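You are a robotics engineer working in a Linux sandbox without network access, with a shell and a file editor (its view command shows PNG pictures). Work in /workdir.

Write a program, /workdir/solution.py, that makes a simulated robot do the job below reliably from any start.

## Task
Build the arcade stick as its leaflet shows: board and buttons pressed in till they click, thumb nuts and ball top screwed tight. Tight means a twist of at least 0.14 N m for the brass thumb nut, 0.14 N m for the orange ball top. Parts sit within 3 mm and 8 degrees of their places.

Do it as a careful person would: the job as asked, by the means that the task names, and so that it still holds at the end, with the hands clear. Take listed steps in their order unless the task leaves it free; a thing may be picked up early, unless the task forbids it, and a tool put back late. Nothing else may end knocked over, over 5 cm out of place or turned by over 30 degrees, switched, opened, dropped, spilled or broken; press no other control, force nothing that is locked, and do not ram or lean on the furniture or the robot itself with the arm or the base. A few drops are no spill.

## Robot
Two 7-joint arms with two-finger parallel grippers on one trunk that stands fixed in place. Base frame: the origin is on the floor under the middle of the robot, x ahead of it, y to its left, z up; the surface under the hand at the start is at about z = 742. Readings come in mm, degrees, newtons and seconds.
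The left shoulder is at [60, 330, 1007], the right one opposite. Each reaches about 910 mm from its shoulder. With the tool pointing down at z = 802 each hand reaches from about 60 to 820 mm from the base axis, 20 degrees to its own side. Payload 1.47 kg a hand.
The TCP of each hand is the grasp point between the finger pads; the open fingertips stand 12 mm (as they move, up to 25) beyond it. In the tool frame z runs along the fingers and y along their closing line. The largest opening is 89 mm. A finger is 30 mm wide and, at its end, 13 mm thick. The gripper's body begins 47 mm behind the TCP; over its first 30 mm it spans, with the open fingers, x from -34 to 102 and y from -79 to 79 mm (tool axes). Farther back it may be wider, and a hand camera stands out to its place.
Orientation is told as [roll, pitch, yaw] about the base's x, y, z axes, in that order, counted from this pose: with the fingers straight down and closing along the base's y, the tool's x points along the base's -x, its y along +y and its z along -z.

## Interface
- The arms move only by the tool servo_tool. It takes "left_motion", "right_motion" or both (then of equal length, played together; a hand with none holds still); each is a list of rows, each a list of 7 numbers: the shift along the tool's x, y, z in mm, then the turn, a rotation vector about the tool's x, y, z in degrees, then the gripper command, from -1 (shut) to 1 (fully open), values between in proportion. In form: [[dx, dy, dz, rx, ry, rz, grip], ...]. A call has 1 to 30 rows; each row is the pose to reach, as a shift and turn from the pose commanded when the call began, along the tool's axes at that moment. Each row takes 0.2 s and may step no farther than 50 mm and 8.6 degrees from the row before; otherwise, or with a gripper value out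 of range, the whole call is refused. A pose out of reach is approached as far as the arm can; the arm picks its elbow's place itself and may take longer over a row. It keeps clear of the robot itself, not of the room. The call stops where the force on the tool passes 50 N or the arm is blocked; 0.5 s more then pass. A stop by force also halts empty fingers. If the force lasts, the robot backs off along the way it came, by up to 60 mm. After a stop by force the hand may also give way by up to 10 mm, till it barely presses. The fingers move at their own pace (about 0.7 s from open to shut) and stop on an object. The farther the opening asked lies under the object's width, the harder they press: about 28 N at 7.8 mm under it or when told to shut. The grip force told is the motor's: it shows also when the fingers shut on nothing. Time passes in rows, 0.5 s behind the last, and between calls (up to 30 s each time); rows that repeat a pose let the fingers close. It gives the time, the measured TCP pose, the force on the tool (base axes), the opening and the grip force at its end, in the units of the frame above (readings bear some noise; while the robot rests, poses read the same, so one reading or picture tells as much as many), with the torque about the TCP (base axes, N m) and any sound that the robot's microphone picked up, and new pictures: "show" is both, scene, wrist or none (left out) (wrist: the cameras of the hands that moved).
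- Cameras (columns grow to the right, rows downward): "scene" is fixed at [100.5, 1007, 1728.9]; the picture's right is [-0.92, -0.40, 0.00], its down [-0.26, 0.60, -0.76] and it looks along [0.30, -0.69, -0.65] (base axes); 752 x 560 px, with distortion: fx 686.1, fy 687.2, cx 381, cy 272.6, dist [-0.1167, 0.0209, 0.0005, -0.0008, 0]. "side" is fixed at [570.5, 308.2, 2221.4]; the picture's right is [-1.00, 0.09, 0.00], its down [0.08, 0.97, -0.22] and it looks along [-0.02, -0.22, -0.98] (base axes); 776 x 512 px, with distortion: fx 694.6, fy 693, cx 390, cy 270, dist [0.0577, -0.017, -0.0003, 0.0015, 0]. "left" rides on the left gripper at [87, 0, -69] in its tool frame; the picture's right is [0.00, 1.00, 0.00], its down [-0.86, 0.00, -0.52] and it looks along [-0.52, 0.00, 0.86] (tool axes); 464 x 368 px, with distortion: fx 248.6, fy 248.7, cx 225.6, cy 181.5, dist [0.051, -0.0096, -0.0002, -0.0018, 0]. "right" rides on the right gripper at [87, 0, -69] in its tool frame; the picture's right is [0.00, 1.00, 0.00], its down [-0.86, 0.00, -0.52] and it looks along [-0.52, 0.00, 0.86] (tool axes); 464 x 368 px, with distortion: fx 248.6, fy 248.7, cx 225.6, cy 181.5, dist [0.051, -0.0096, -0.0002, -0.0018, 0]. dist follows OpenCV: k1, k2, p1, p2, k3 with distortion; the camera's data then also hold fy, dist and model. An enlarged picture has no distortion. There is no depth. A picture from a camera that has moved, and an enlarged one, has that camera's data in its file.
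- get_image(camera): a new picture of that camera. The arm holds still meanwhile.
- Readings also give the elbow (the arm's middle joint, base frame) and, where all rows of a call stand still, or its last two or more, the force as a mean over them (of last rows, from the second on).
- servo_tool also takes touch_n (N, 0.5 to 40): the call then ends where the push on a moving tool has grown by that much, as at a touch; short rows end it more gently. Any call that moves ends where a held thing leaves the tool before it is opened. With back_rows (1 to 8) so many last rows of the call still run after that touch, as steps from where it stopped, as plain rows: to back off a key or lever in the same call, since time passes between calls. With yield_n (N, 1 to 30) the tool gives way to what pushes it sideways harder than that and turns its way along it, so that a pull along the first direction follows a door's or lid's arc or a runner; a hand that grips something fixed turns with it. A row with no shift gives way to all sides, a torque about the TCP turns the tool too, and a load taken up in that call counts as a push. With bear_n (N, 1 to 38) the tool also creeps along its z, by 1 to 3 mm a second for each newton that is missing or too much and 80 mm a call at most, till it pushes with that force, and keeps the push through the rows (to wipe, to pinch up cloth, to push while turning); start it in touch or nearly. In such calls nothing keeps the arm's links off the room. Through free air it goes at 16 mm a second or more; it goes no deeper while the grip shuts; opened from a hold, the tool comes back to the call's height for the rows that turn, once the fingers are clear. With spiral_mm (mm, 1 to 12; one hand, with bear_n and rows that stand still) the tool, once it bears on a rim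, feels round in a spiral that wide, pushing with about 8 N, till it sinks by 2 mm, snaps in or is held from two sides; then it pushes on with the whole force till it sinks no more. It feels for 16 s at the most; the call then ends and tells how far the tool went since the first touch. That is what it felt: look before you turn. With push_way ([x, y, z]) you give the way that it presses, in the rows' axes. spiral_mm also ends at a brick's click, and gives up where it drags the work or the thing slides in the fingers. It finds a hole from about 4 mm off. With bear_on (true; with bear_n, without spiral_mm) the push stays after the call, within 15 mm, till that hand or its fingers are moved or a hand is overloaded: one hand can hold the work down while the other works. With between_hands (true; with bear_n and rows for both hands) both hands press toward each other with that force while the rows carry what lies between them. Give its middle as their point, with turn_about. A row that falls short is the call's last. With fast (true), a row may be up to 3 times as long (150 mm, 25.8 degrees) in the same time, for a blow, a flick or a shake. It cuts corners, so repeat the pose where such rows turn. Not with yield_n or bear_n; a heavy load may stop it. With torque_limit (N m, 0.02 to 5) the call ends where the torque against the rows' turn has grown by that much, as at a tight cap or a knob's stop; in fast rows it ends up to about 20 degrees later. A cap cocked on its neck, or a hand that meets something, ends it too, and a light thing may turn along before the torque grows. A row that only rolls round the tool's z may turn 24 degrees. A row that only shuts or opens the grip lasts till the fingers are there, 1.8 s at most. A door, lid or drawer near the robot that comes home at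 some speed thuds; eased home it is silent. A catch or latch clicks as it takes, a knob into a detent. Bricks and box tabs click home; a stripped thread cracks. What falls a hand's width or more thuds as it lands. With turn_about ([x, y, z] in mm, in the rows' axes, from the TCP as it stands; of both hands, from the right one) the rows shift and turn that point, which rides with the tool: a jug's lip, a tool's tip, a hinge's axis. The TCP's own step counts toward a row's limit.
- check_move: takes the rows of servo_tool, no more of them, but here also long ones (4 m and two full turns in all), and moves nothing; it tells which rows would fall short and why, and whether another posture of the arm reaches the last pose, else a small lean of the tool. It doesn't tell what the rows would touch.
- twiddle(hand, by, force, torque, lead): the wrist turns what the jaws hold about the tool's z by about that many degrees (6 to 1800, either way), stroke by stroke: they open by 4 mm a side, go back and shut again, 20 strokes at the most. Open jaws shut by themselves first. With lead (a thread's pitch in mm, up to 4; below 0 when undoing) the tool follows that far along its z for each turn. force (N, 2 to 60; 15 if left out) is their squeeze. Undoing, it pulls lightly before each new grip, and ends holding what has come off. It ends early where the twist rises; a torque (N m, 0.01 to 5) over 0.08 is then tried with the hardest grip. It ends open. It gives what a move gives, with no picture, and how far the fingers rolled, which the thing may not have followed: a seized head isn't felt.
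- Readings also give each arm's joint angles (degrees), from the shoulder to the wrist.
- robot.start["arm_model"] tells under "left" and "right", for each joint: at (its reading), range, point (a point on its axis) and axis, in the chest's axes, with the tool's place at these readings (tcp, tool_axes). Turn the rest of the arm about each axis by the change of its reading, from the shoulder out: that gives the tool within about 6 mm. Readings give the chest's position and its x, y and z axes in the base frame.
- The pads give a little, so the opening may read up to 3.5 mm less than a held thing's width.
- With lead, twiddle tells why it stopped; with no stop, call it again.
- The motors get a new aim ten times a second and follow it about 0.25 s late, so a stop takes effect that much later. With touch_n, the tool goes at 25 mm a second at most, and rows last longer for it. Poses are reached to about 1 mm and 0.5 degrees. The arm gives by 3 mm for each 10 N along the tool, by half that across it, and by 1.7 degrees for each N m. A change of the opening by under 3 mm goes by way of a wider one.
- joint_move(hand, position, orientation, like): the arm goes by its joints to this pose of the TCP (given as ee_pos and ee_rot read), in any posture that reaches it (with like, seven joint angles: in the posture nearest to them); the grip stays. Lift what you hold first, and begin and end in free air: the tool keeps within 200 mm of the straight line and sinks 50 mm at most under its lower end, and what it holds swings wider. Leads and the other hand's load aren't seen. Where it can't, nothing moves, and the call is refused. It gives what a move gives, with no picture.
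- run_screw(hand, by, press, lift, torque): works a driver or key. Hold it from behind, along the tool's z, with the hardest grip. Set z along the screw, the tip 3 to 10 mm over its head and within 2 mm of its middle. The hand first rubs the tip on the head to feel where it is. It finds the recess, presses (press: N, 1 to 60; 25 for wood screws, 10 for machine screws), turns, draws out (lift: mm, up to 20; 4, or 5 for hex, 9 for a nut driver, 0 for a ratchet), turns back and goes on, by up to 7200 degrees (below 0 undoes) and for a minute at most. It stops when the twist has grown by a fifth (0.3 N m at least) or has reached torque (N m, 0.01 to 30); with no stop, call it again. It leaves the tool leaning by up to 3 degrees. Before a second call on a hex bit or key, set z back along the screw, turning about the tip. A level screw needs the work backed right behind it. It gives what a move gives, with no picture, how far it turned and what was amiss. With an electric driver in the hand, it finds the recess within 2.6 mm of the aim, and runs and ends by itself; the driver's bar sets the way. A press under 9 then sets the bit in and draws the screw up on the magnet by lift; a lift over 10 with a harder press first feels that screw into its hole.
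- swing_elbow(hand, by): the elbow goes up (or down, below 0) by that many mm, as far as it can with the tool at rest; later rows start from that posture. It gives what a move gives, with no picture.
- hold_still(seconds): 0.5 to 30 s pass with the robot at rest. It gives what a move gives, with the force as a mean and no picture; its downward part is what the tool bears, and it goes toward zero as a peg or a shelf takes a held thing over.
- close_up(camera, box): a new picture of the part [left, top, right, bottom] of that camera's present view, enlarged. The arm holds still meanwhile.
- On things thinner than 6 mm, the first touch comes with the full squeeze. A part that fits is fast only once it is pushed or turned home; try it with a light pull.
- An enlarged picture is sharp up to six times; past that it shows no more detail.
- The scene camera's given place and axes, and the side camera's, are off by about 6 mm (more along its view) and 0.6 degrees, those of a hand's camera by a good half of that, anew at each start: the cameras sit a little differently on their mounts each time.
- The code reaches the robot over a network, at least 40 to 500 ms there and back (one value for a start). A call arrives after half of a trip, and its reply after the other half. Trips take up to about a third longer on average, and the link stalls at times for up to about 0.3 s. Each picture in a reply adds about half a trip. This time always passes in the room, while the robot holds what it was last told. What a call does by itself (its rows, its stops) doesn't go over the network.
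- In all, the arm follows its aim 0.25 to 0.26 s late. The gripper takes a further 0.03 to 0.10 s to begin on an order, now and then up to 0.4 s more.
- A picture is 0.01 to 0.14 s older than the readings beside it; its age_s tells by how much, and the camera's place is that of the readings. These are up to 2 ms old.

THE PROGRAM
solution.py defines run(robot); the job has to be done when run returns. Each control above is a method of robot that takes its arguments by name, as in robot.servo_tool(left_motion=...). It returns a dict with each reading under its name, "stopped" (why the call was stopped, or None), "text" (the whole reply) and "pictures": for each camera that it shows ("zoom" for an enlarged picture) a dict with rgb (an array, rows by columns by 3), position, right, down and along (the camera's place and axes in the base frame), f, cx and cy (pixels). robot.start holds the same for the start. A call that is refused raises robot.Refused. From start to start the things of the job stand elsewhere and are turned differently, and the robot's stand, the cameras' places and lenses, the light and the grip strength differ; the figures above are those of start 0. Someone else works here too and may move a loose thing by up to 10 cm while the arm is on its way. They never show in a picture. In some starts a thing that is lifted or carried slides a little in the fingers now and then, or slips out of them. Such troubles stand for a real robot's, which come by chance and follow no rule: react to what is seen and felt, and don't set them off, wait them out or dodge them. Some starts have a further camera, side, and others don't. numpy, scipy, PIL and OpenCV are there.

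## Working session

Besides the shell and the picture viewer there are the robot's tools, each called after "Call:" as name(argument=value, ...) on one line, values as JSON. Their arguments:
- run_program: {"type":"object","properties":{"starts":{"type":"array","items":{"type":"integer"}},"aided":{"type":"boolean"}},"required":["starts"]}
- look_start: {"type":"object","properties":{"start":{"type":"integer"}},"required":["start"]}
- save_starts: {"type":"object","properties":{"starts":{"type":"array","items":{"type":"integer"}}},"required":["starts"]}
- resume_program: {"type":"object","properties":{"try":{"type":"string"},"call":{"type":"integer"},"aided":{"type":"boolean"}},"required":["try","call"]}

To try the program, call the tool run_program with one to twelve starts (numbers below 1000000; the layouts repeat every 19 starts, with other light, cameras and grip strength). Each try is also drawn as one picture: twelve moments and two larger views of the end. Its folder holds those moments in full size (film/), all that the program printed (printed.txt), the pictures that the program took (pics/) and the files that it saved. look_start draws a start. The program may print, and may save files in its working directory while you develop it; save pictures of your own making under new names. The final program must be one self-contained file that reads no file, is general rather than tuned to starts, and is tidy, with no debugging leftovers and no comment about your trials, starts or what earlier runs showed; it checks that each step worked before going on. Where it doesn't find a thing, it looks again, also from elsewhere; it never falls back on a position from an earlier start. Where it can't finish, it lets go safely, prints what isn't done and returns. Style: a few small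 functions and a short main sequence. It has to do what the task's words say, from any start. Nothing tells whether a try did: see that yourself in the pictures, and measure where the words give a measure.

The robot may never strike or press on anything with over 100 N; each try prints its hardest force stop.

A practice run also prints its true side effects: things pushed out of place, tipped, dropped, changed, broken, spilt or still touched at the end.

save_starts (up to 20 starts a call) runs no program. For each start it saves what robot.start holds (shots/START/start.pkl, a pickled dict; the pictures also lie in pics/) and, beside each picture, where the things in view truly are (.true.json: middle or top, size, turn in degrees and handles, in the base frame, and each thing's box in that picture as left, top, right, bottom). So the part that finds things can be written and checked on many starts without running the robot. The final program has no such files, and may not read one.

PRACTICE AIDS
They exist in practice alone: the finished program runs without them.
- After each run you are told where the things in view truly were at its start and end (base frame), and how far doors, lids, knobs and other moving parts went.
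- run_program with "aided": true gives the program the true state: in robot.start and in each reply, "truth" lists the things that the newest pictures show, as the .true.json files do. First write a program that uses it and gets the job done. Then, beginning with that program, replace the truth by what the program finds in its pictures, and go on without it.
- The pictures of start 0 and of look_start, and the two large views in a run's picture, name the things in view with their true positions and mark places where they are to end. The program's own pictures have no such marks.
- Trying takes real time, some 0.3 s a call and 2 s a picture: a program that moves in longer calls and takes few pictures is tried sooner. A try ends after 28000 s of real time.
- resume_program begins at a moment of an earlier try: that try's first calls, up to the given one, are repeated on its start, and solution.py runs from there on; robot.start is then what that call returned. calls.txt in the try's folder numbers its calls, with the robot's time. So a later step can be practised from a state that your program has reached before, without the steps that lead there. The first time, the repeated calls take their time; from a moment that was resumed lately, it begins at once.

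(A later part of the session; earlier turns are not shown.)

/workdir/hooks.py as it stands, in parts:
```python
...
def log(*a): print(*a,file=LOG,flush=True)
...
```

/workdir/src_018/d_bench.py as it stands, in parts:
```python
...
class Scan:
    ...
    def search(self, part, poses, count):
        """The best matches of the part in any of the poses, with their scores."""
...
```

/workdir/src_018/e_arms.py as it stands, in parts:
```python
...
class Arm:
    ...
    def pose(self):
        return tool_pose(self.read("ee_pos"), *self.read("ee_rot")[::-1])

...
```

View /workdir/runs/018_start0/film.png

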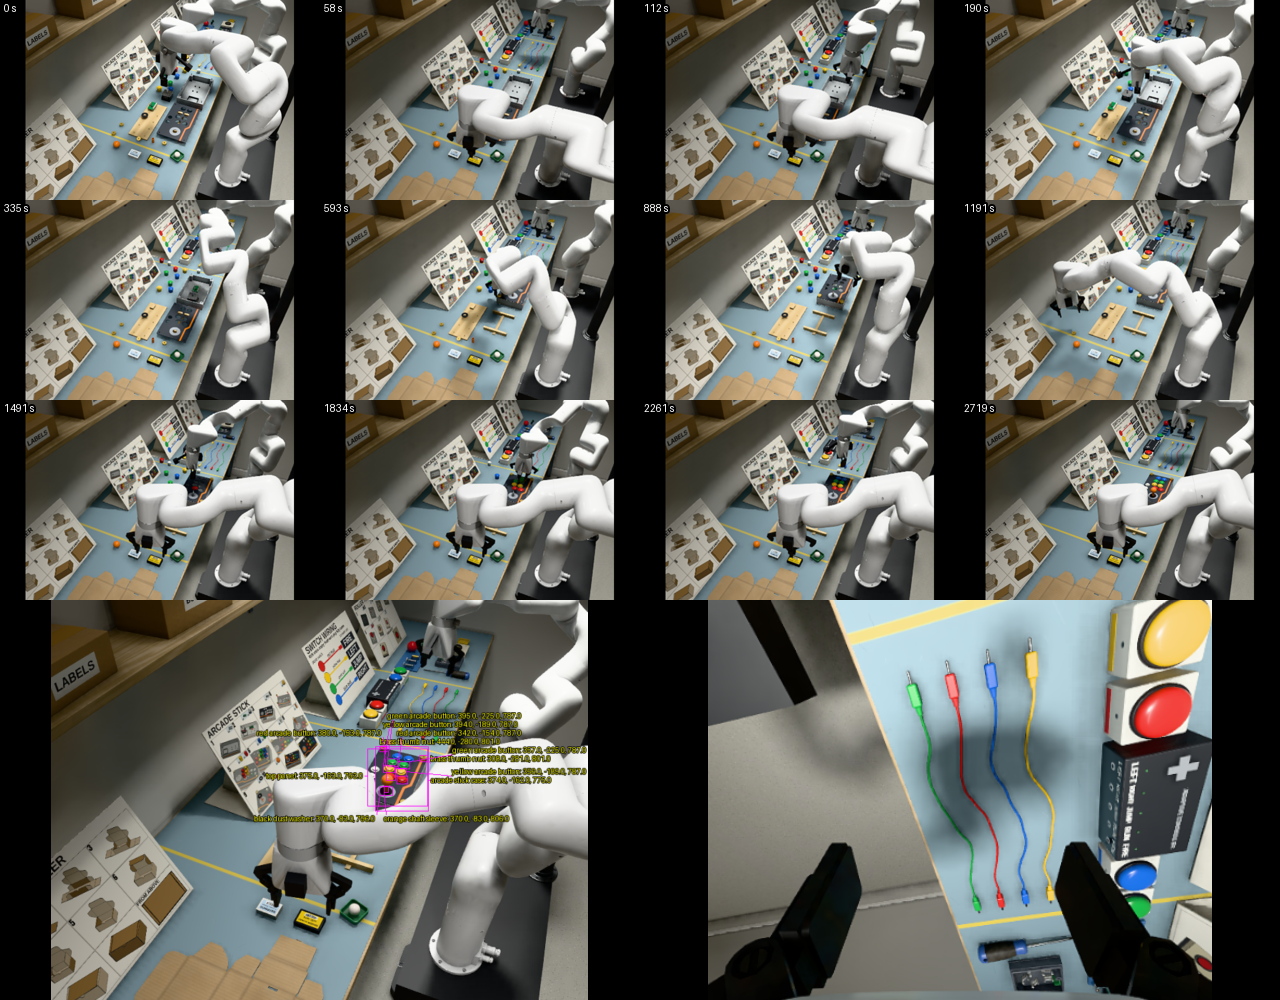

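```bash
cd /workdir && cat sheet.py; awk '/^STEP 14/,/^STEP 15/' runs/018_start0/log.txt | grep -v "scan<\|found [^b]" | cut -c1-260 | head -60
```

```text
import sys,cv2,numpy as np,os
# sheet.py WIDTH SCALE files... : packs pictures in rows, with names
W,sc=int(sys.argv[1]),float(sys.argv[2]); rows=[[]]
for f in sys.argv[3:]:
    im=cv2.imread(f); im=cv2.resize(im,None,fx=sc,fy=sc,interpolation=cv2.INTER_AREA)[:,:W].copy()
    t=f.split('start')[-1][:-4]; cv2.putText(im,t,(2,12),0,0.45,(0,0,0),3); cv2.putText(im,t,(2,12),0,0.45,(255,255,255),1)
    if sum(i.shape[1] for i in rows[-1])+im.shape[1]>W: rows.append([])
    rows[-1].append(im)
out=[]
for r in rows:
    h=max(i.shape[0] for i in r); r=np.hstack([np.pad(i,((0,h-i.shape[0]),(0,0),(0,0))) for i in r]); out.append(np.pad(r,((0,2),(0,W-r.shape[1]),(0,0))))
cv2.imwrite('/workdir/v/a.png',np.vstack(out))
STEP 14 blue button (98, -25, 28.5) t1916 [3432] cpu 98
   options inspect [(0, 'l', 0, 0), (0, 'l', 15, 0), (0, 'l', 30, 0), (0, 'l', 45, 0)]
    t1920 [3438] r travel<go_to_best [545.1, -241.4, 884.8] [-0.1, -0.1, -89.7] F[0.1, 0.0, -0.2] o89.0 j[68, 20, -61, 118, 21, 54, -95] 
   options inspect [(0, 'l', 0, 0), (0, 'l', 15, 0), (0, 'l', 30, 0), (0, 'l', 45, 0)]
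    t1925 [3445] r travel<go_to_best [574.0, -288.0, 886.2] [-0.1, 0.2, 164.9] F[0.5, 0.0, 0.7] o89.0 j[68, 37, -74, 112, 40, 63, -8] 
  k109_id_blue q 0.85 [541.53, -275.34, 742.0] yaw 0.0 tilt 0.0 moved [-0.47, 0.66, 0.0]
   options take [(0, 'l', 0, 0, True), (0, 'l', 0, 0, True), (0, 'r', 0, 0, True), (0, 'r', 0, 0, True)]
    t1931 [3454] r travel<go_to_best [541.5, -276.0, 830.8] [0.1, 0.0, 164.9] F[-0.4, 0.7, -0.5] o89.0 j[72, 38, -72, 121, 45, 55, -10] 
    t1932 [3455] r work_fingers<take<mount<mount [541.4, -276.0, 830.9] [0.1, 0.0, 164.9] F[0.0, -0.2, 1.0] o47.6 j[72, 38, -72, 121, 45, 55, -10] 
  k110_take_blue q 0.85 [541.18, -275.18, 742.0] yaw 0.0 tilt 0.0 moved [-0.36, 0.16, 0.0]
    t1935 [3460] r settle<close_on<take [540.7, -274.7, 804.9] [0.1, 0.0, 164.8] F[-0.3, 0.0, -0.8] o47.6 j[70, 39, -67, 122, 48, 52, -11] 
    t1937 [3463] r lower<close_on<take [540.6, -274.9, 785.4] [0.1, 0.0, 164.9] F[-0.2, 0.9, -0.8] o47.6 j[68, 41, -65, 122, 51, 50, -13] 
    t1939 [3464] r work_fingers<close_on<take<mount [540.5, -275.3, 785.4] [-0.3, -0.3, 164.8] F[1.1, 0.6, -0.1] o32.7 j[67, 41, -64, 122, 51, 51, -13] 
    t1941 [3467] r close_on<take<mount [541.0, -274.1, 816.0] [-0.3, -0.3, 164.8] F[-0.3, 0.3, -0.5] o32.7 j[70, 38, -69, 121, 46, 54, -10] 
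  k111_check_grasp_blue q 0.80 [541.3, -273.98, 772.6] yaw 165.0 tilt 0.0 moved [-0.37, -0.0, -0.0]
      free q 0.82 [540.62, -274.01, 772.35] yaw 165.0 tilt 0.9 moved [-1.05, -0.03, -0.25]
   options insert [(0, 'r', -89, 0), (0, 'r', -74, 0), (0, 'r', -59, 0), (0, 'r', -44, 0)]
    t1946 [3479] r travel<go_to_best [350.0, -262.7, 873.1] [-0.5, -0.6, -89.2] F[0.3, 0.2, -0.6] o32.7 j[146, 37, -132, 157, 32, 56, -103] 
    t1948 [3480] r travel<go_to_best [353.0, -261.3, 853.6] [0.0, -0.4, -89.2] F[-0.6, -0.3, 1.1] o32.7 j[146, 33, -130, 158, 33, 50, -102] 
  k112_follow_lid_top q 0.56 [375.37, -163.52, 792.0] yaw -89.4 tilt 0.0 moved [0.03, 0.06, -0.0] in case [-0.1, 0.0, 50.0]
  k113_check_grasp_blue q 0.83 [353.06, -261.06, 810.2] yaw -89.1 tilt 0.3 moved [0.03, 0.06, 0.0] in case [97.3, -23.3, 68.2]
      free q 0.88 [353.27, -261.7, 810.11] yaw -89.0 tilt 1.3 moved [0.24, -0.59, -0.09]
    t1951 [3487] r settle<insert<mount [350.5, -262.6, 843.1] [-0.2, 0.1, -89.7] F[0.2, 0.7, -0.3] o32.7 j[146, 32, -129, 159, 34, 48, -103] 
    t1952 [3489] r settle<insert<mount [351.7, -262.2, 842.1] [-0.4, -0.6, -89.7] F[0.3, 0.5, -0.8] o32.7 j[145, 31, -128, 159, 33, 48, -102] 
    t1954 [3492] r lower<feel_in [351.9, -262.0, 835.9] [-0.5, -0.6, -89.7] F[-0.7, -0.9, -0.3] o32.7 j[144, 30, -127, 159, 33, 46, -102] stopped in row 4 (right hand): the force on the tool changed by as much as was asked; the commanded pose now lies on the r
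    t1955 [3495] r work_fingers<let_go<release<insert [353.4, -262.3, 836.0] [-0.5, -0.6, -89.7] F[0.4, 0.9, -0.6] o43.0 j[144, 30, -127, 159, 33, 46, -102] 
    t1957 [3497] r let_go<release<insert [353.7, -262.4, 861.9] [-0.5, -0.6, -89.7] F[-1.0, -0.3, 0.8] o43.0 j[145, 35, -130, 157, 32, 52, -102] 
  k114_follow_lid_top q 0.55 [375.2, -165.92, 792.0] yaw -89.4 tilt 0.0 moved [-0.16, -2.39, 0.0] in case [2.4, -0.2, 50.0]
   options inspect [(0, 'l', 120, 0), (0, 'l', 135, 0), (0, 'l', 150, 0), (0, 'l', 165, 0)]
    t1961 [3504] r travel<go_to_best [376.4, -242.1, 913.8] [-0.1, 0.0, -134.7] F[-0.2, 0.5, 0.5] o88.8 j[136, 42, -125, 147, 37, 66, -61] 
   options inspect [(0, 'l', 120, 0), (0, 'l', 135, 0), (0, 'l', 150, 0), (0, 'l', 165, 0)]
    t1965 [3510] r travel<go_to_best [384.5, -275.4, 915.3] [-0.1, 0.0, 164.9] F[0.4, 0.4, 0.0] o88.8 j[122, 51, -120, 146, 45, 72, -13] 
  k115_id_blue q 0.91 [351.78, -261.39, 771.97] yaw -89.4 tilt 0.0 moved [0.54, 2.79, -0.03] in case [95.2, -24.4, 30.0]
   options take [(711, 'l', 166, 0, True), (711, 'l', 166, 0, True), (711, 'r', 166, 0, True), (711, 'r', 166, 0, True)]
    t1972 [3519] r travel<go_to_best [351.8, -260.7, 861.8] [-0.1, 0.0, 165.4] F[-0.5, -0.3, 0.1] o88.8 j[128, 54, -115, 155, 53, 67, -13] 
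    t1973 [3521] r work_fingers<take<mount<mount [351.8, -260.8, 862.0] [-0.1, 0.0, 165.4] F[0.0, 0.3, -0.5] o47.2 j[128, 54, -115, 155, 53, 67, -13] 
  k116_take_blue q 0.82 [351.34, -261.43, 771.97] yaw -89.4 tilt 0.0 moved [-0.44, -0.04, 0.0] in case [95.3, -24.9, 30.0]
    t1976 [3525] r settle<close_on<take [350.5, -261.5, 835.6] [0.1, 0.1, 165.7] F[0.9, 0.5, -0.2] o47.2 j[126, 52, -110, 157, 56, 62, -15] 
    t1978 [3528] r lower<close_on<take [351.4, -261.4, 826.6] [0.1, 0.1, 165.7] F[-0.5, 0.0, 0.2] o47.2 j[126, 50, -108, 157, 57, 60, -15] stopped in row 5 (right hand): the force on the tool changed by as much as was asked; the commanded pose now lies on the 
SETBACK something is in the way of the fingers at the blue button
    t1982 [3534] r park<use<scan [349.4, -521.9, 1008.0] [0.2, 0.0, -103.2] F[-0.2, 0.1, 0.3] o47.2 j[116, 28, -155, 134, 12, 72, -122] 
    t1984 [3536] r park<use<scan [349.4, -521.8, 1006.8] [0.2, 0.0, -103.2] F[-0.3, -0.2, -0.3] o47.2 j[116, 28, -155, 134, 12, 72, -122] 
    t2040 [3615] l park<use<scan [350.0, 518.9, 1007.3] [0.0, 0.0, 103.4] F[0.2, -0.8, 0.5] o0.0 j[60, -75, -54, 129, -54, 107, -57] 
    t2042 [3616] l park<use<scan [350.0, 519.0, 1007.2] [0.0, 0.0, 103.1] F[-0.2, -1.1, -0.3] o0.0 j[60, -75, -54, 129, -54, 107, -58] 
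    t2043 [3618] l park<use<scan [350.0, 519.0, 1007.2] [0.0, 0.0, 103.1] F[0.7, -1.2, 0.4] o0.0 j[60, -75, -54, 129, -54, 107, -58] 
 found blue button [([352, -260, 827], 180, 0.59), ([390, -260, 827], 180, 0.0), ([677, -512, 812], 90, 0.3), ([378, -480, 759], 90, 0.38), ([724, -544, 750], 0, 0.2)]
 found ball top [([614, 388, 750], 0, 0.93), ([692, -192, 750], 0, 0.13), ([698, -104, 795], 0, 0.12), ([688, -222, 750], 0, 0.11), ([730, -58, 795], 0, 0.09)]
STEP 14 blue button (98, -25, 28.5) t2093 [3705] cpu 131
   options inspect [(0, 'l', 75, 0), (0, 'l', 90, 0), (0, 'l', 105, 0), (0, 'l', 120, 0)]
    t2119 [3726] r travel<go_to_best [388.9, -261.5, 936.6] [0.1, 0.2, 180.0] F[0.1, -0.7, -0.4] o88.5 j[0, -25, 11, 146, 5, 59, 8] 
   options inspect [(0, 'l', 75, 0), (0, 'l', 90, 0), (0, 'l', 105, 0), (0, 'l', 120, 0)]
    t2124 [3731] r travel<go_to_best [370.4, -232.2, 938.9] [0.0, -0.1, -120.4] F[0.9, 0.9, 0.1] o88.5 j[12, -27, 5, 147, 3, 60, -44] 
  k118_id_blue q 0.73 [351.79, -261.32, 772.17] yaw 0.0 tilt 0.0 moved [-0.21, -1.32, -54.53] in case [95.2, -24.4, 30.2]
   options take [(716, 'l', -180, 0, True), (716, 'l', -180, 0, True), (716, 'r', -180, 0, True), (716, 'r', -180, 0, True)]
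    t2131 [3739] r travel<go_to_best [349.7, -261.6, 861.7] [-0.3, -0.3, -164.7] F[-0.6, 1.4, -0.9] o88.5 j[3, -25, 11, 159, 7, 46, -7] 
    t2132 [3740] r work_fingers<take<mount<mount [349.8, -261.6, 861.8] [-0.2, -0.2, -164.8] F[0.1, 0.1, -0.9] o47.4 j[3, -25, 11, 159, 7, 46, -7] 
  k119_take_blue q 0.78 [351.78, -261.62, 772.17] yaw 0.0 tilt 0.0 moved [-0.01, -0.3, -0.0] in case [95.5, -24.4, 30.2]
    t2135 [3744] r settle<close_on<take [352.6, -261.1, 834.9] [0.1, 0.2, -164.8] F[0.0, -0.1, 0.3] o47.4 j[2, -20, 12, 161, 6, 39, -7] 
    t2137 [3748] r lower<close_on<take [352.5, -260.4, 826.7] [0.1, 0.2, -164.8] F[-0.7, -0.7, 1.5] o47.4 j[2, -19, 12, 162, 6, 37, -6] stopped in row 5 (right hand): the force on the tool changed by as much as was asked; the commanded pose now lies on the row
SETBACK something is in the way of the fingers at the blue button
```

```bash
cd /workdir && grep -h follow_lid runs/018_start*/log.txt | grep " q " | awk '{print $3}' | sort -n | awk '{a[NR]=$1} END{for(i=0;i<=20;i++) printf "%s ", a[int(1+(NR-1)*i/20)]; print NR}'; for s in 0 3 6 7 8 14 4 12 13 5 16 18; do python3 - <<EOF
import re
step=''
for l in open('runs/018_start$s/log.txt'):
    if l.startswith('STEP'): step=' '.join(l.split()[1:3])
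    m=re.search(r'(k\d+)_follow_lid_top q ([\d.]+).*moved \[([-\d.]+), ([-\d.]+)',l)
    if m and (float(m[2])<0.45 or abs(float(m[3]))>1.2 or abs(float(m[4]))>1.2): print($s,step,m[1],m[2],m[3],m[4])
EOF
done; python3 sheet.py 1860 1 runs/018_start0/k112*.jpg runs/018_start0/k114*.jpg runs/018_start0/k115*.jpg runs/018_start0/k125*.jpg runs/018_start0/k127*.jpg runs/018_start0/k128*.jpg
```

```text
0.32 0.46 0.51 0.54 0.56 0.59 0.60 0.62 0.63 0.64 0.66 0.67 0.68 0.70 0.72 0.75 0.76 0.79 0.80 0.82 0.90 413
0 14 blue k114 0.55 -0.16 -2.39
0 15 white k125 0.66 -0.02 2.86
3 18 dust k154 0.44 0.14 0.19
3 19 ball k162 0.42 -0.16 0.77
3 19 ball k164 0.43 0.08 -0.14
6 6 thumb k063 0.36 -6.88 -1.2
6 16 white k143 0.39 -0.56 -4.49
7 14 blue k111 0.43 0.3 -1.69
7 14 blue k113 0.39 -0.05 0.11
7 16 white k130 0.41 -0.62 -0.13
7 16 white k132 0.32 0.54 -3.47
8 13 blue k107 0.53 0.11 -2.29
8 15 white k124 0.76 0.18 3.32
14 13 blue k114 0.44 -0.01 -0.75
14 14 blue k119 0.44 -0.25 1.15
14 14 blue k121 0.42 0.3 -0.26
14 16 white k133 0.42 0.21 -1.14
14 16 white k135 0.32 0.5 -2.4
4 13 blue k110 0.56 -0.36 -2.06
4 15 white k122 0.68 0.67 2.23
5 13 blue k117 0.48 0.32 -1.24
5 14 blue k124 0.40 0.11 0.33
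5 16 white k138 0.39 -0.4 -2.01
5 19 ball k165 0.36 0.54 5.03
16 14 blue k111 0.46 0.15 -2.88
16 15 white k116 0.61 0.02 2.99
18 14 blue k111 0.40 -0.09 -0.41
```

View /workdir/v/a.png

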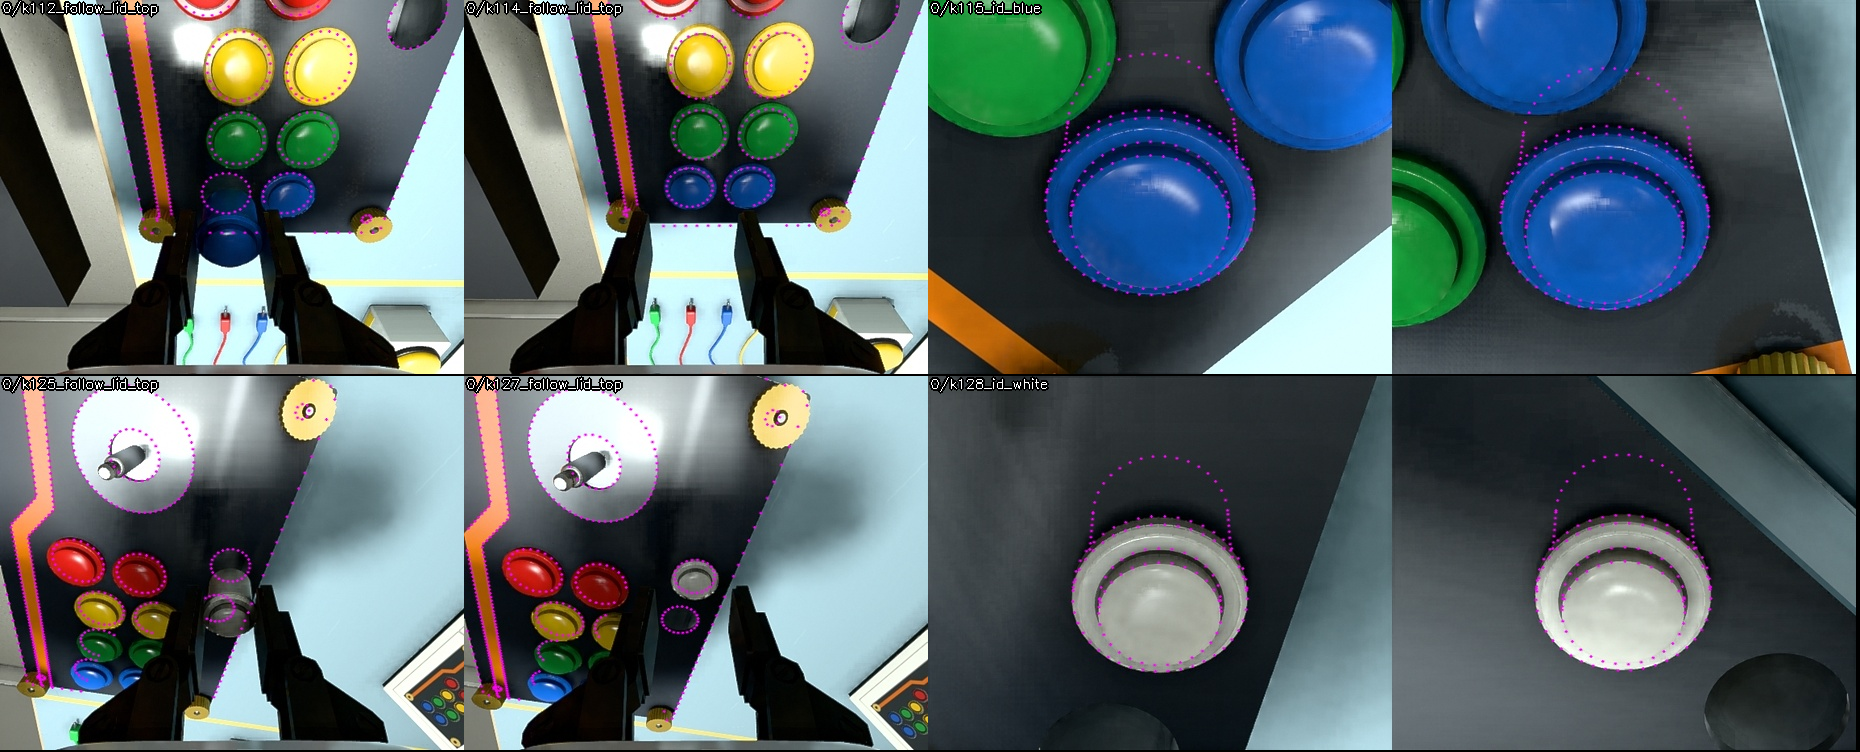

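```bash
cd /workdir && cat > ctx.sh <<'EOF'
#!/bin/bash
# ctx.sh RUN START PATTERN BEFORE AFTER [WIDTH]
grep -v "scan<\|^ found\|options\|park<" runs/$1_start$2/log.txt | sed -E 's/ j\[[^]]*\]//; s/ \[[0-9]+\] / /; s/; the commanded pose.*//; s/the force on the tool changed by as much as was asked/TOUCH/' | grep -B$4 -A$5 -m${7:-1} -E "$3" | cut -c1-${6:-190}
EOF
chmod +x ctx.sh; for s in 3 6 12 16 18; do echo "=== $s"; ./ctx.sh 018 $s "nut has slipped" 10 0; done
```

```text
=== 3
  k025_id_thumb q 0.89 [434.29, 364.72, 742.0] yaw -0.0 tilt 0.0 moved [0.29, 0.72, 0.0]
    t394 l travel<go_to_best [433.8, 365.3, 814.4] [0.2, 0.1, 165.1] F[-0.2, -0.2, 0.7] o88.9 
    t395 l work_fingers<take<mount<mount [433.9, 365.4, 814.3] [0.1, 0.1, 165.1] F[0.3, 0.0, 0.0] o35.3 
  k026_take_thumb q 0.83 [434.58, 364.73, 742.0] yaw -0.0 tilt 0.0 moved [0.28, 0.01, 0.0]
    t397 l settle<close_on<take [435.8, 363.5, 785.0] [0.1, 0.1, 165.1] F[0.8, -0.2, 0.6] o35.3 
    t398 l settle<close_on<take [433.4, 364.8, 784.9] [-0.4, 0.1, 165.0] F[-0.4, 0.5, 0.0] o35.3 
    t399 l settle<close_on<take [434.7, 364.3, 784.3] [0.2, 0.1, 165.0] F[0.3, -0.3, -0.1] o35.3 
    t401 l lower<close_on<take [434.3, 365.0, 771.0] [0.1, 0.1, 165.0] F[-0.2, -0.5, 0.8] o35.3 
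    t402 l work_fingers<close_on<take<mount [434.3, 364.9, 771.0] [0.1, 0.1, 165.0] F[0.2, -0.1, -0.2] o0.1 
    t403 l close_on<take<mount [434.3, 366.2, 801.3] [0.1, 0.1, 165.1] F[0.1, -0.3, -0.2] o0.1 
SETBACK the thumb nut has slipped out
=== 6
    t436 l travel<go_to_best [632.3, 347.1, 879.0] [0.2, 0.1, 75.1] F[0.0, -0.5, -0.9] o88.9 
    t441 l travel<go_to_best [661.7, 361.4, 878.6] [0.1, -0.1, 134.9] F[-0.2, 0.3, -0.5] o88.9 
  k026_id_thumb q 0.92 [635.52, 381.09, 742.0] yaw -0.0 tilt 0.0 moved [-0.48, -0.91, 0.0]
    t446 l travel<go_to_best [635.7, 381.7, 813.5] [-0.1, 0.2, -180.0] F[0.2, 0.0, -0.3] o88.4 
    t448 l work_fingers<take<mount<mount [635.7, 381.6, 813.7] [-0.1, 0.2, -180.0] F[-0.1, -0.9, 0.2] o35.4 
  k027_take_thumb q 0.94 [635.65, 380.95, 742.0] yaw -0.0 tilt 0.0 moved [0.13, -0.15, 0.0]
    t450 l settle<close_on<take [635.7, 380.9, 785.5] [-0.1, 0.2, -180.0] F[-0.3, -0.2, 1.1] o35.4 
    t452 l lower<close_on<take [635.8, 380.7, 770.7] [-0.1, 0.2, -180.0] F[0.2, 0.0, 0.0] o35.4 
    t453 l work_fingers<close_on<take<mount [635.8, 380.8, 770.8] [-0.1, 0.2, -180.0] F[0.1, 0.7, 0.6] o21.5 
    t455 l close_on<take<mount [635.3, 380.5, 800.3] [-0.1, 0.2, -180.0] F[0.1, -0.7, -0.5] o0.1 stopped in row 5 (left hand): the held thing left the tool
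SETBACK the thumb nut has slipped out
=== 12
    t483 l travel<go_to_best [611.8, 322.0, 880.2] [-0.1, 20.1, 165.1] F[-1.0, -0.4, 0.3] o88.9 
  k029_id_thumb q 0.87 [625.83, 311.58, 742.0] yaw 0.0 tilt 0.0 moved [-0.17, -0.42, -0.0]
    t489 l travel<go_to_best [596.4, 312.8, 891.8] [-0.2, 0.1, -90.0] F[0.1, -1.2, -0.9] o88.9 
    t491 l travel<go_to_best [624.5, 310.7, 816.0] [0.1, 0.0, -90.1] F[-0.1, 0.5, 1.0] o88.9 
    t493 l work_fingers<take<mount<mount [624.6, 310.7, 816.2] [0.1, 0.0, -90.1] F[-0.4, -0.3, 0.5] o35.1 
  k030_take_thumb q 0.88 [625.79, 311.65, 742.0] yaw 0.0 tilt 0.0 moved [-0.04, 0.07, 0.0]
    t495 l settle<close_on<take [625.6, 311.2, 785.1] [0.1, 0.0, -90.1] F[0.0, 0.8, -0.2] o35.1 
    t497 l lower<close_on<take [625.7, 311.6, 770.6] [0.1, 0.0, -90.1] F[0.4, 0.5, 0.3] o35.1 
    t498 l work_fingers<close_on<take<mount [625.7, 311.7, 770.8] [0.1, 0.0, -90.1] F[0.6, -0.3, 0.1] o21.7 
    t500 l close_on<take<mount [626.0, 311.9, 800.7] [0.2, 0.0, -90.1] F[0.2, 0.1, 0.8] o0.0 
SETBACK the thumb nut has slipped out
=== 16
    t793 r travel<go_to_best [483.0, 156.1, 886.0] [-0.2, -0.1, -60.2] F[-0.3, -0.6, -0.6] o88.9 
    t797 r travel<go_to_best [521.4, 154.7, 886.2] [-0.2, 0.1, -120.0] F[-0.7, -0.4, -0.2] o88.9 
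  k047_id_thumb q 0.92 [499.79, 129.86, 750.0] yaw -0.0 tilt 0.0 moved [-0.21, 5.86, 0.0]
    t802 r travel<go_to_best [498.9, 128.8, 824.0] [0.0, 0.0, -89.9] F[-0.1, 0.5, 0.8] o88.9 
    t803 r work_fingers<take<mount<mount [499.0, 128.7, 824.3] [0.0, 0.0, -89.9] F[-0.1, 0.6, 0.1] o36.1 
  k048_take_thumb q 0.87 [499.6, 130.04, 750.0] yaw -0.0 tilt 0.0 moved [-0.19, 0.18, 0.0]
    t806 r settle<close_on<take [500.5, 130.0, 792.4] [0.0, 0.0, -89.9] F[0.6, 0.0, 0.2] o36.1 
    t808 r lower<close_on<take [500.8, 130.7, 780.2] [0.0, 0.0, -89.9] F[-0.8, -0.7, -0.5] o36.1 
    t809 r work_fingers<close_on<take<mount [500.9, 130.7, 780.3] [0.0, 0.0, -89.9] F[0.5, 0.4, -0.1] o21.5 
    t810 r close_on<take<mount [500.4, 130.5, 810.0] [0.0, 0.0, -89.9] F[0.0, 0.0, -0.2] o0.0 
SETBACK the thumb nut has slipped out
=== 18
    t400 l travel<go_to_best [582.8, 399.9, 877.8] [0.2, 0.2, 104.6] F[0.3, -0.2, -0.3] o88.7 
    t404 l travel<go_to_best [604.6, 429.5, 885.6] [0.0, 0.2, 165.4] F[0.0, 0.1, 0.5] o88.7 
  k025_id_thumb q 0.85 [568.25, 435.85, 742.0] yaw -0.0 tilt 0.0 moved [0.25, -0.15, 0.0]
    t408 l travel<go_to_best [567.6, 436.8, 814.0] [0.0, 0.1, 149.8] F[-0.3, -0.7, 0.4] o88.7 
    t410 l work_fingers<take<mount<mount [567.9, 436.7, 814.3] [0.0, 0.1, 149.8] F[-0.2, -0.8, 0.7] o35.8 
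  k026_take_thumb q 0.89 [568.24, 436.14, 742.0] yaw -0.0 tilt 0.0 moved [-0.01, 0.29, 0.0]
    t412 l settle<close_on<take [568.8, 435.9, 787.1] [0.0, 0.1, 149.8] F[-0.6, 1.5, -0.3] o35.8 
    t414 l lower<close_on<take [567.7, 435.7, 770.1] [0.0, 0.1, 149.8] F[0.6, -0.3, -0.1] o35.8 
    t415 l work_fingers<close_on<take<mount [568.6, 435.5, 770.1] [-0.4, -0.2, 149.8] F[0.8, 0.6, 0.3] o0.2 
    t416 l close_on<take<mount [568.2, 435.7, 799.4] [-0.4, -0.2, 149.8] F[0.5, 0.0, 0.6] o0.2 
SETBACK the thumb nut has slipped out
```

```bash
cd /workdir && for s in 3 18 6 12 16; do echo "=== $s"; ./ctx.sh 018 $s "nut has slipped" 0 6 | grep -E "k0|STEP"; done; echo; ./ctx.sh 018 6 "isn't held" 12 0; ./ctx.sh 018 6 "hand didn't get" 8 0;  ./ctx.sh 018 7 "hand didn't get" 9 8
```

```text
=== 3
STEP 3 thumb nut (-118, 68, 53.0) t492 cpu 109
  k028_id_thumb q 0.88 [474.86, 427.95, 742.0] yaw -0.0 tilt 0.0 moved [0.86, -0.05, 0.0]
=== 18
STEP 3 thumb nut (-118, 68, 53.0) t502 cpu 104
  k028_id_thumb q 0.87 [620.73, 445.32, 742.0] yaw -0.0 tilt 0.0 moved [0.73, -0.68, -0.0]
=== 6
STEP 3 thumb nut (-118, 68, 53.0) t544 cpu 99
  k029_id_thumb q 0.94 [613.87, 282.28, 750.0] yaw -0.0 tilt 0.0 moved [-0.13, 0.28, -0.0]
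=== 12
STEP 3 thumb nut (-118, 68, 53.0) t592 cpu 95
  k032_id_thumb q 0.90 [628.42, 311.02, 742.0] yaw -0.0 tilt 0.0 moved [0.42, -0.98, -0.0]
=== 16
STEP 6 thumb nut (118, -68, 53.0) t909 cpu 113
  k050_id_thumb q 0.84 [511.39, 128.52, 750.0] yaw -0.0 tilt 0.0 moved [-0.61, 0.52, -0.0]

    t821 l travel<go_to_best [661.5, 360.5, 877.3] [0.2, 0.0, 134.7] F[0.8, -0.1, -0.1] o88.4 
  k037_id_thumb q 0.91 [634.79, 380.55, 742.0] yaw -0.0 tilt 0.0 moved [-1.21, 0.55, 0.0]
    t827 l travel<go_to_best [636.3, 378.0, 814.5] [0.2, -0.2, 179.9] F[0.3, 0.4, -0.2] o88.4 
    t828 l work_fingers<take<mount<mount [636.3, 378.0, 814.7] [0.2, -0.2, 179.9] F[0.4, 0.1, -0.2] o35.1 
  k038_take_thumb q 0.91 [634.99, 380.44, 742.0] yaw -0.0 tilt 0.0 moved [0.2, -0.11, 0.0]
    t831 l settle<close_on<take [632.8, 380.5, 785.9] [-0.2, 0.0, 179.9] F[-0.8, -0.5, 0.7] o35.1 
    t832 l settle<close_on<take [634.8, 380.8, 784.8] [0.0, 0.4, -179.6] F[-0.5, 0.7, -0.3] o35.1 
    t834 l lower<close_on<take [634.3, 381.0, 770.6] [0.0, 0.4, -179.6] F[-0.1, -0.5, 0.1] o35.1 
    t834 l work_fingers<close_on<take<mount [634.3, 381.0, 770.7] [0.0, 0.4, -179.6] F[-0.1, -0.2, 0.6] o21.5 
    t836 l close_on<take<mount [634.9, 381.8, 801.4] [0.0, 0.4, -179.6] F[-0.2, 0.4, 0.5] o5.2 
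  k039_check_grasp_thumb q 0.22 [643.54, 388.28, 772.7] yaw 180.0 tilt 0.0 moved [7.95, 7.04, 0.0]
      free q 0.24 [648.2, 383.17, 775.4] yaw 179.8 tilt 15.3 moved [12.62, 1.93, 2.7]
SETBACK the thumb nut isn't held as it should be
    t832 l settle<close_on<take [634.8, 380.8, 784.8] [0.0, 0.4, -179.6] F[-0.5, 0.7, -0.3] o35.1 
    t834 l lower<close_on<take [634.3, 381.0, 770.6] [0.0, 0.4, -179.6] F[-0.1, -0.5, 0.1] o35.1 
    t834 l work_fingers<close_on<take<mount [634.3, 381.0, 770.7] [0.0, 0.4, -179.6] F[-0.1, -0.2, 0.6] o21.5 
    t836 l close_on<take<mount [634.9, 381.8, 801.4] [0.0, 0.4, -179.6] F[-0.2, 0.4, 0.5] o5.2 
  k039_check_grasp_thumb q 0.22 [643.54, 388.28, 772.7] yaw 180.0 tilt 0.0 moved [7.95, 7.04, 0.0]
      free q 0.24 [648.2, 383.17, 775.4] yaw 179.8 tilt 15.3 moved [12.62, 1.93, 2.7]
SETBACK the thumb nut isn't held as it should be
    t838 l travel<go_to_best [635.4, 382.0, 803.1] [-0.1, 0.7, -179.6] F[0.4, -0.4, 1.9] o0.0 stopped in row 1 (left hand): the held thing left the tool
SETBACK the left hand didn't get there: stopped in row 1 (left hand): the held thing left the tool
    t405 l work_fingers<take<mount<mount [558.3, -47.1, 815.1] [0.1, 0.0, 120.1] F[0.8, 0.6, 0.0] o35.2 
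  k023_take_thumb q 0.89 [558.87, -47.74, 742.0] yaw -0.0 tilt 0.0 moved [0.03, -0.17, 0.0]
    t408 l settle<close_on<take [558.8, -47.4, 784.4] [0.1, 0.0, 120.1] F[0.3, -0.7, 0.1] o35.2 
    t410 l lower<close_on<take [558.9, -47.5, 771.4] [0.1, 0.0, 120.1] F[0.0, -0.2, -0.6] o35.2 
    t411 l work_fingers<close_on<take<mount [559.0, -47.5, 771.4] [0.1, 0.0, 120.1] F[0.4, 0.1, 0.1] o22.0 
    t412 l close_on<take<mount [558.9, -47.5, 801.2] [0.1, 0.0, 120.1] F[0.7, 0.2, -0.3] o22.0 
  k024_check_grasp_thumb q 0.90 [558.8, -47.75, 771.8] yaw 120.0 tilt 0.0 moved [0.03, -0.01, -0.0]
      free q 0.89 [558.98, -47.51, 771.6] yaw 120.0 tilt 1.5 moved [0.21, 0.23, -0.2]
    t416 l travel<go_to_best [446.4, -10.4, 892.8] [-0.3, 0.1, 68.7] F[0.3, -0.5, -0.2] o0.1 heard: thud | stopped in row 14 (left hand): the held thing left the tool
SETBACK the left hand didn't get there: stopped in row 14 (left hand): the held thing left the tool
STEP 3 thumb nut (-118, 68, 53.0) t507 cpu 100
    t543 r travel<go_to_best [461.2, -73.5, 907.2] [0.0, 0.3, -83.9] F[-0.1, -0.1, -0.1] o88.9 
    t545 r travel<go_to_best [472.0, -3.7, 874.0] [-0.2, -0.2, -60.3] F[-0.5, 0.5, -0.1] o88.9 
    t549 r travel<go_to_best [505.8, -3.7, 874.0] [-0.2, 0.0, -120.0] F[-0.2, -0.1, -0.5] o88.9 
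  k026_id_thumb q 0.85 [489.15, -32.28, 742.0] yaw -0.0 tilt 0.0 moved [1.15, -0.28, 0.0]
    t554 r travel<go_to_best [489.4, -32.3, 818.2] [-0.2, 0.3, -179.8] F[0.8, 0.4, -0.6] o88.9 
    t556 r work_fingers<take<mount<mount [489.4, -32.4, 818.1] [-0.2, 0.3, -179.8] F[-0.2, 0.1, -0.3] o35.6 
  k027_take_thumb q 0.76 [489.09, -32.22, 742.0] yaw -0.0 tilt 0.0 moved [-0.06, 0.05, 0.0]
```

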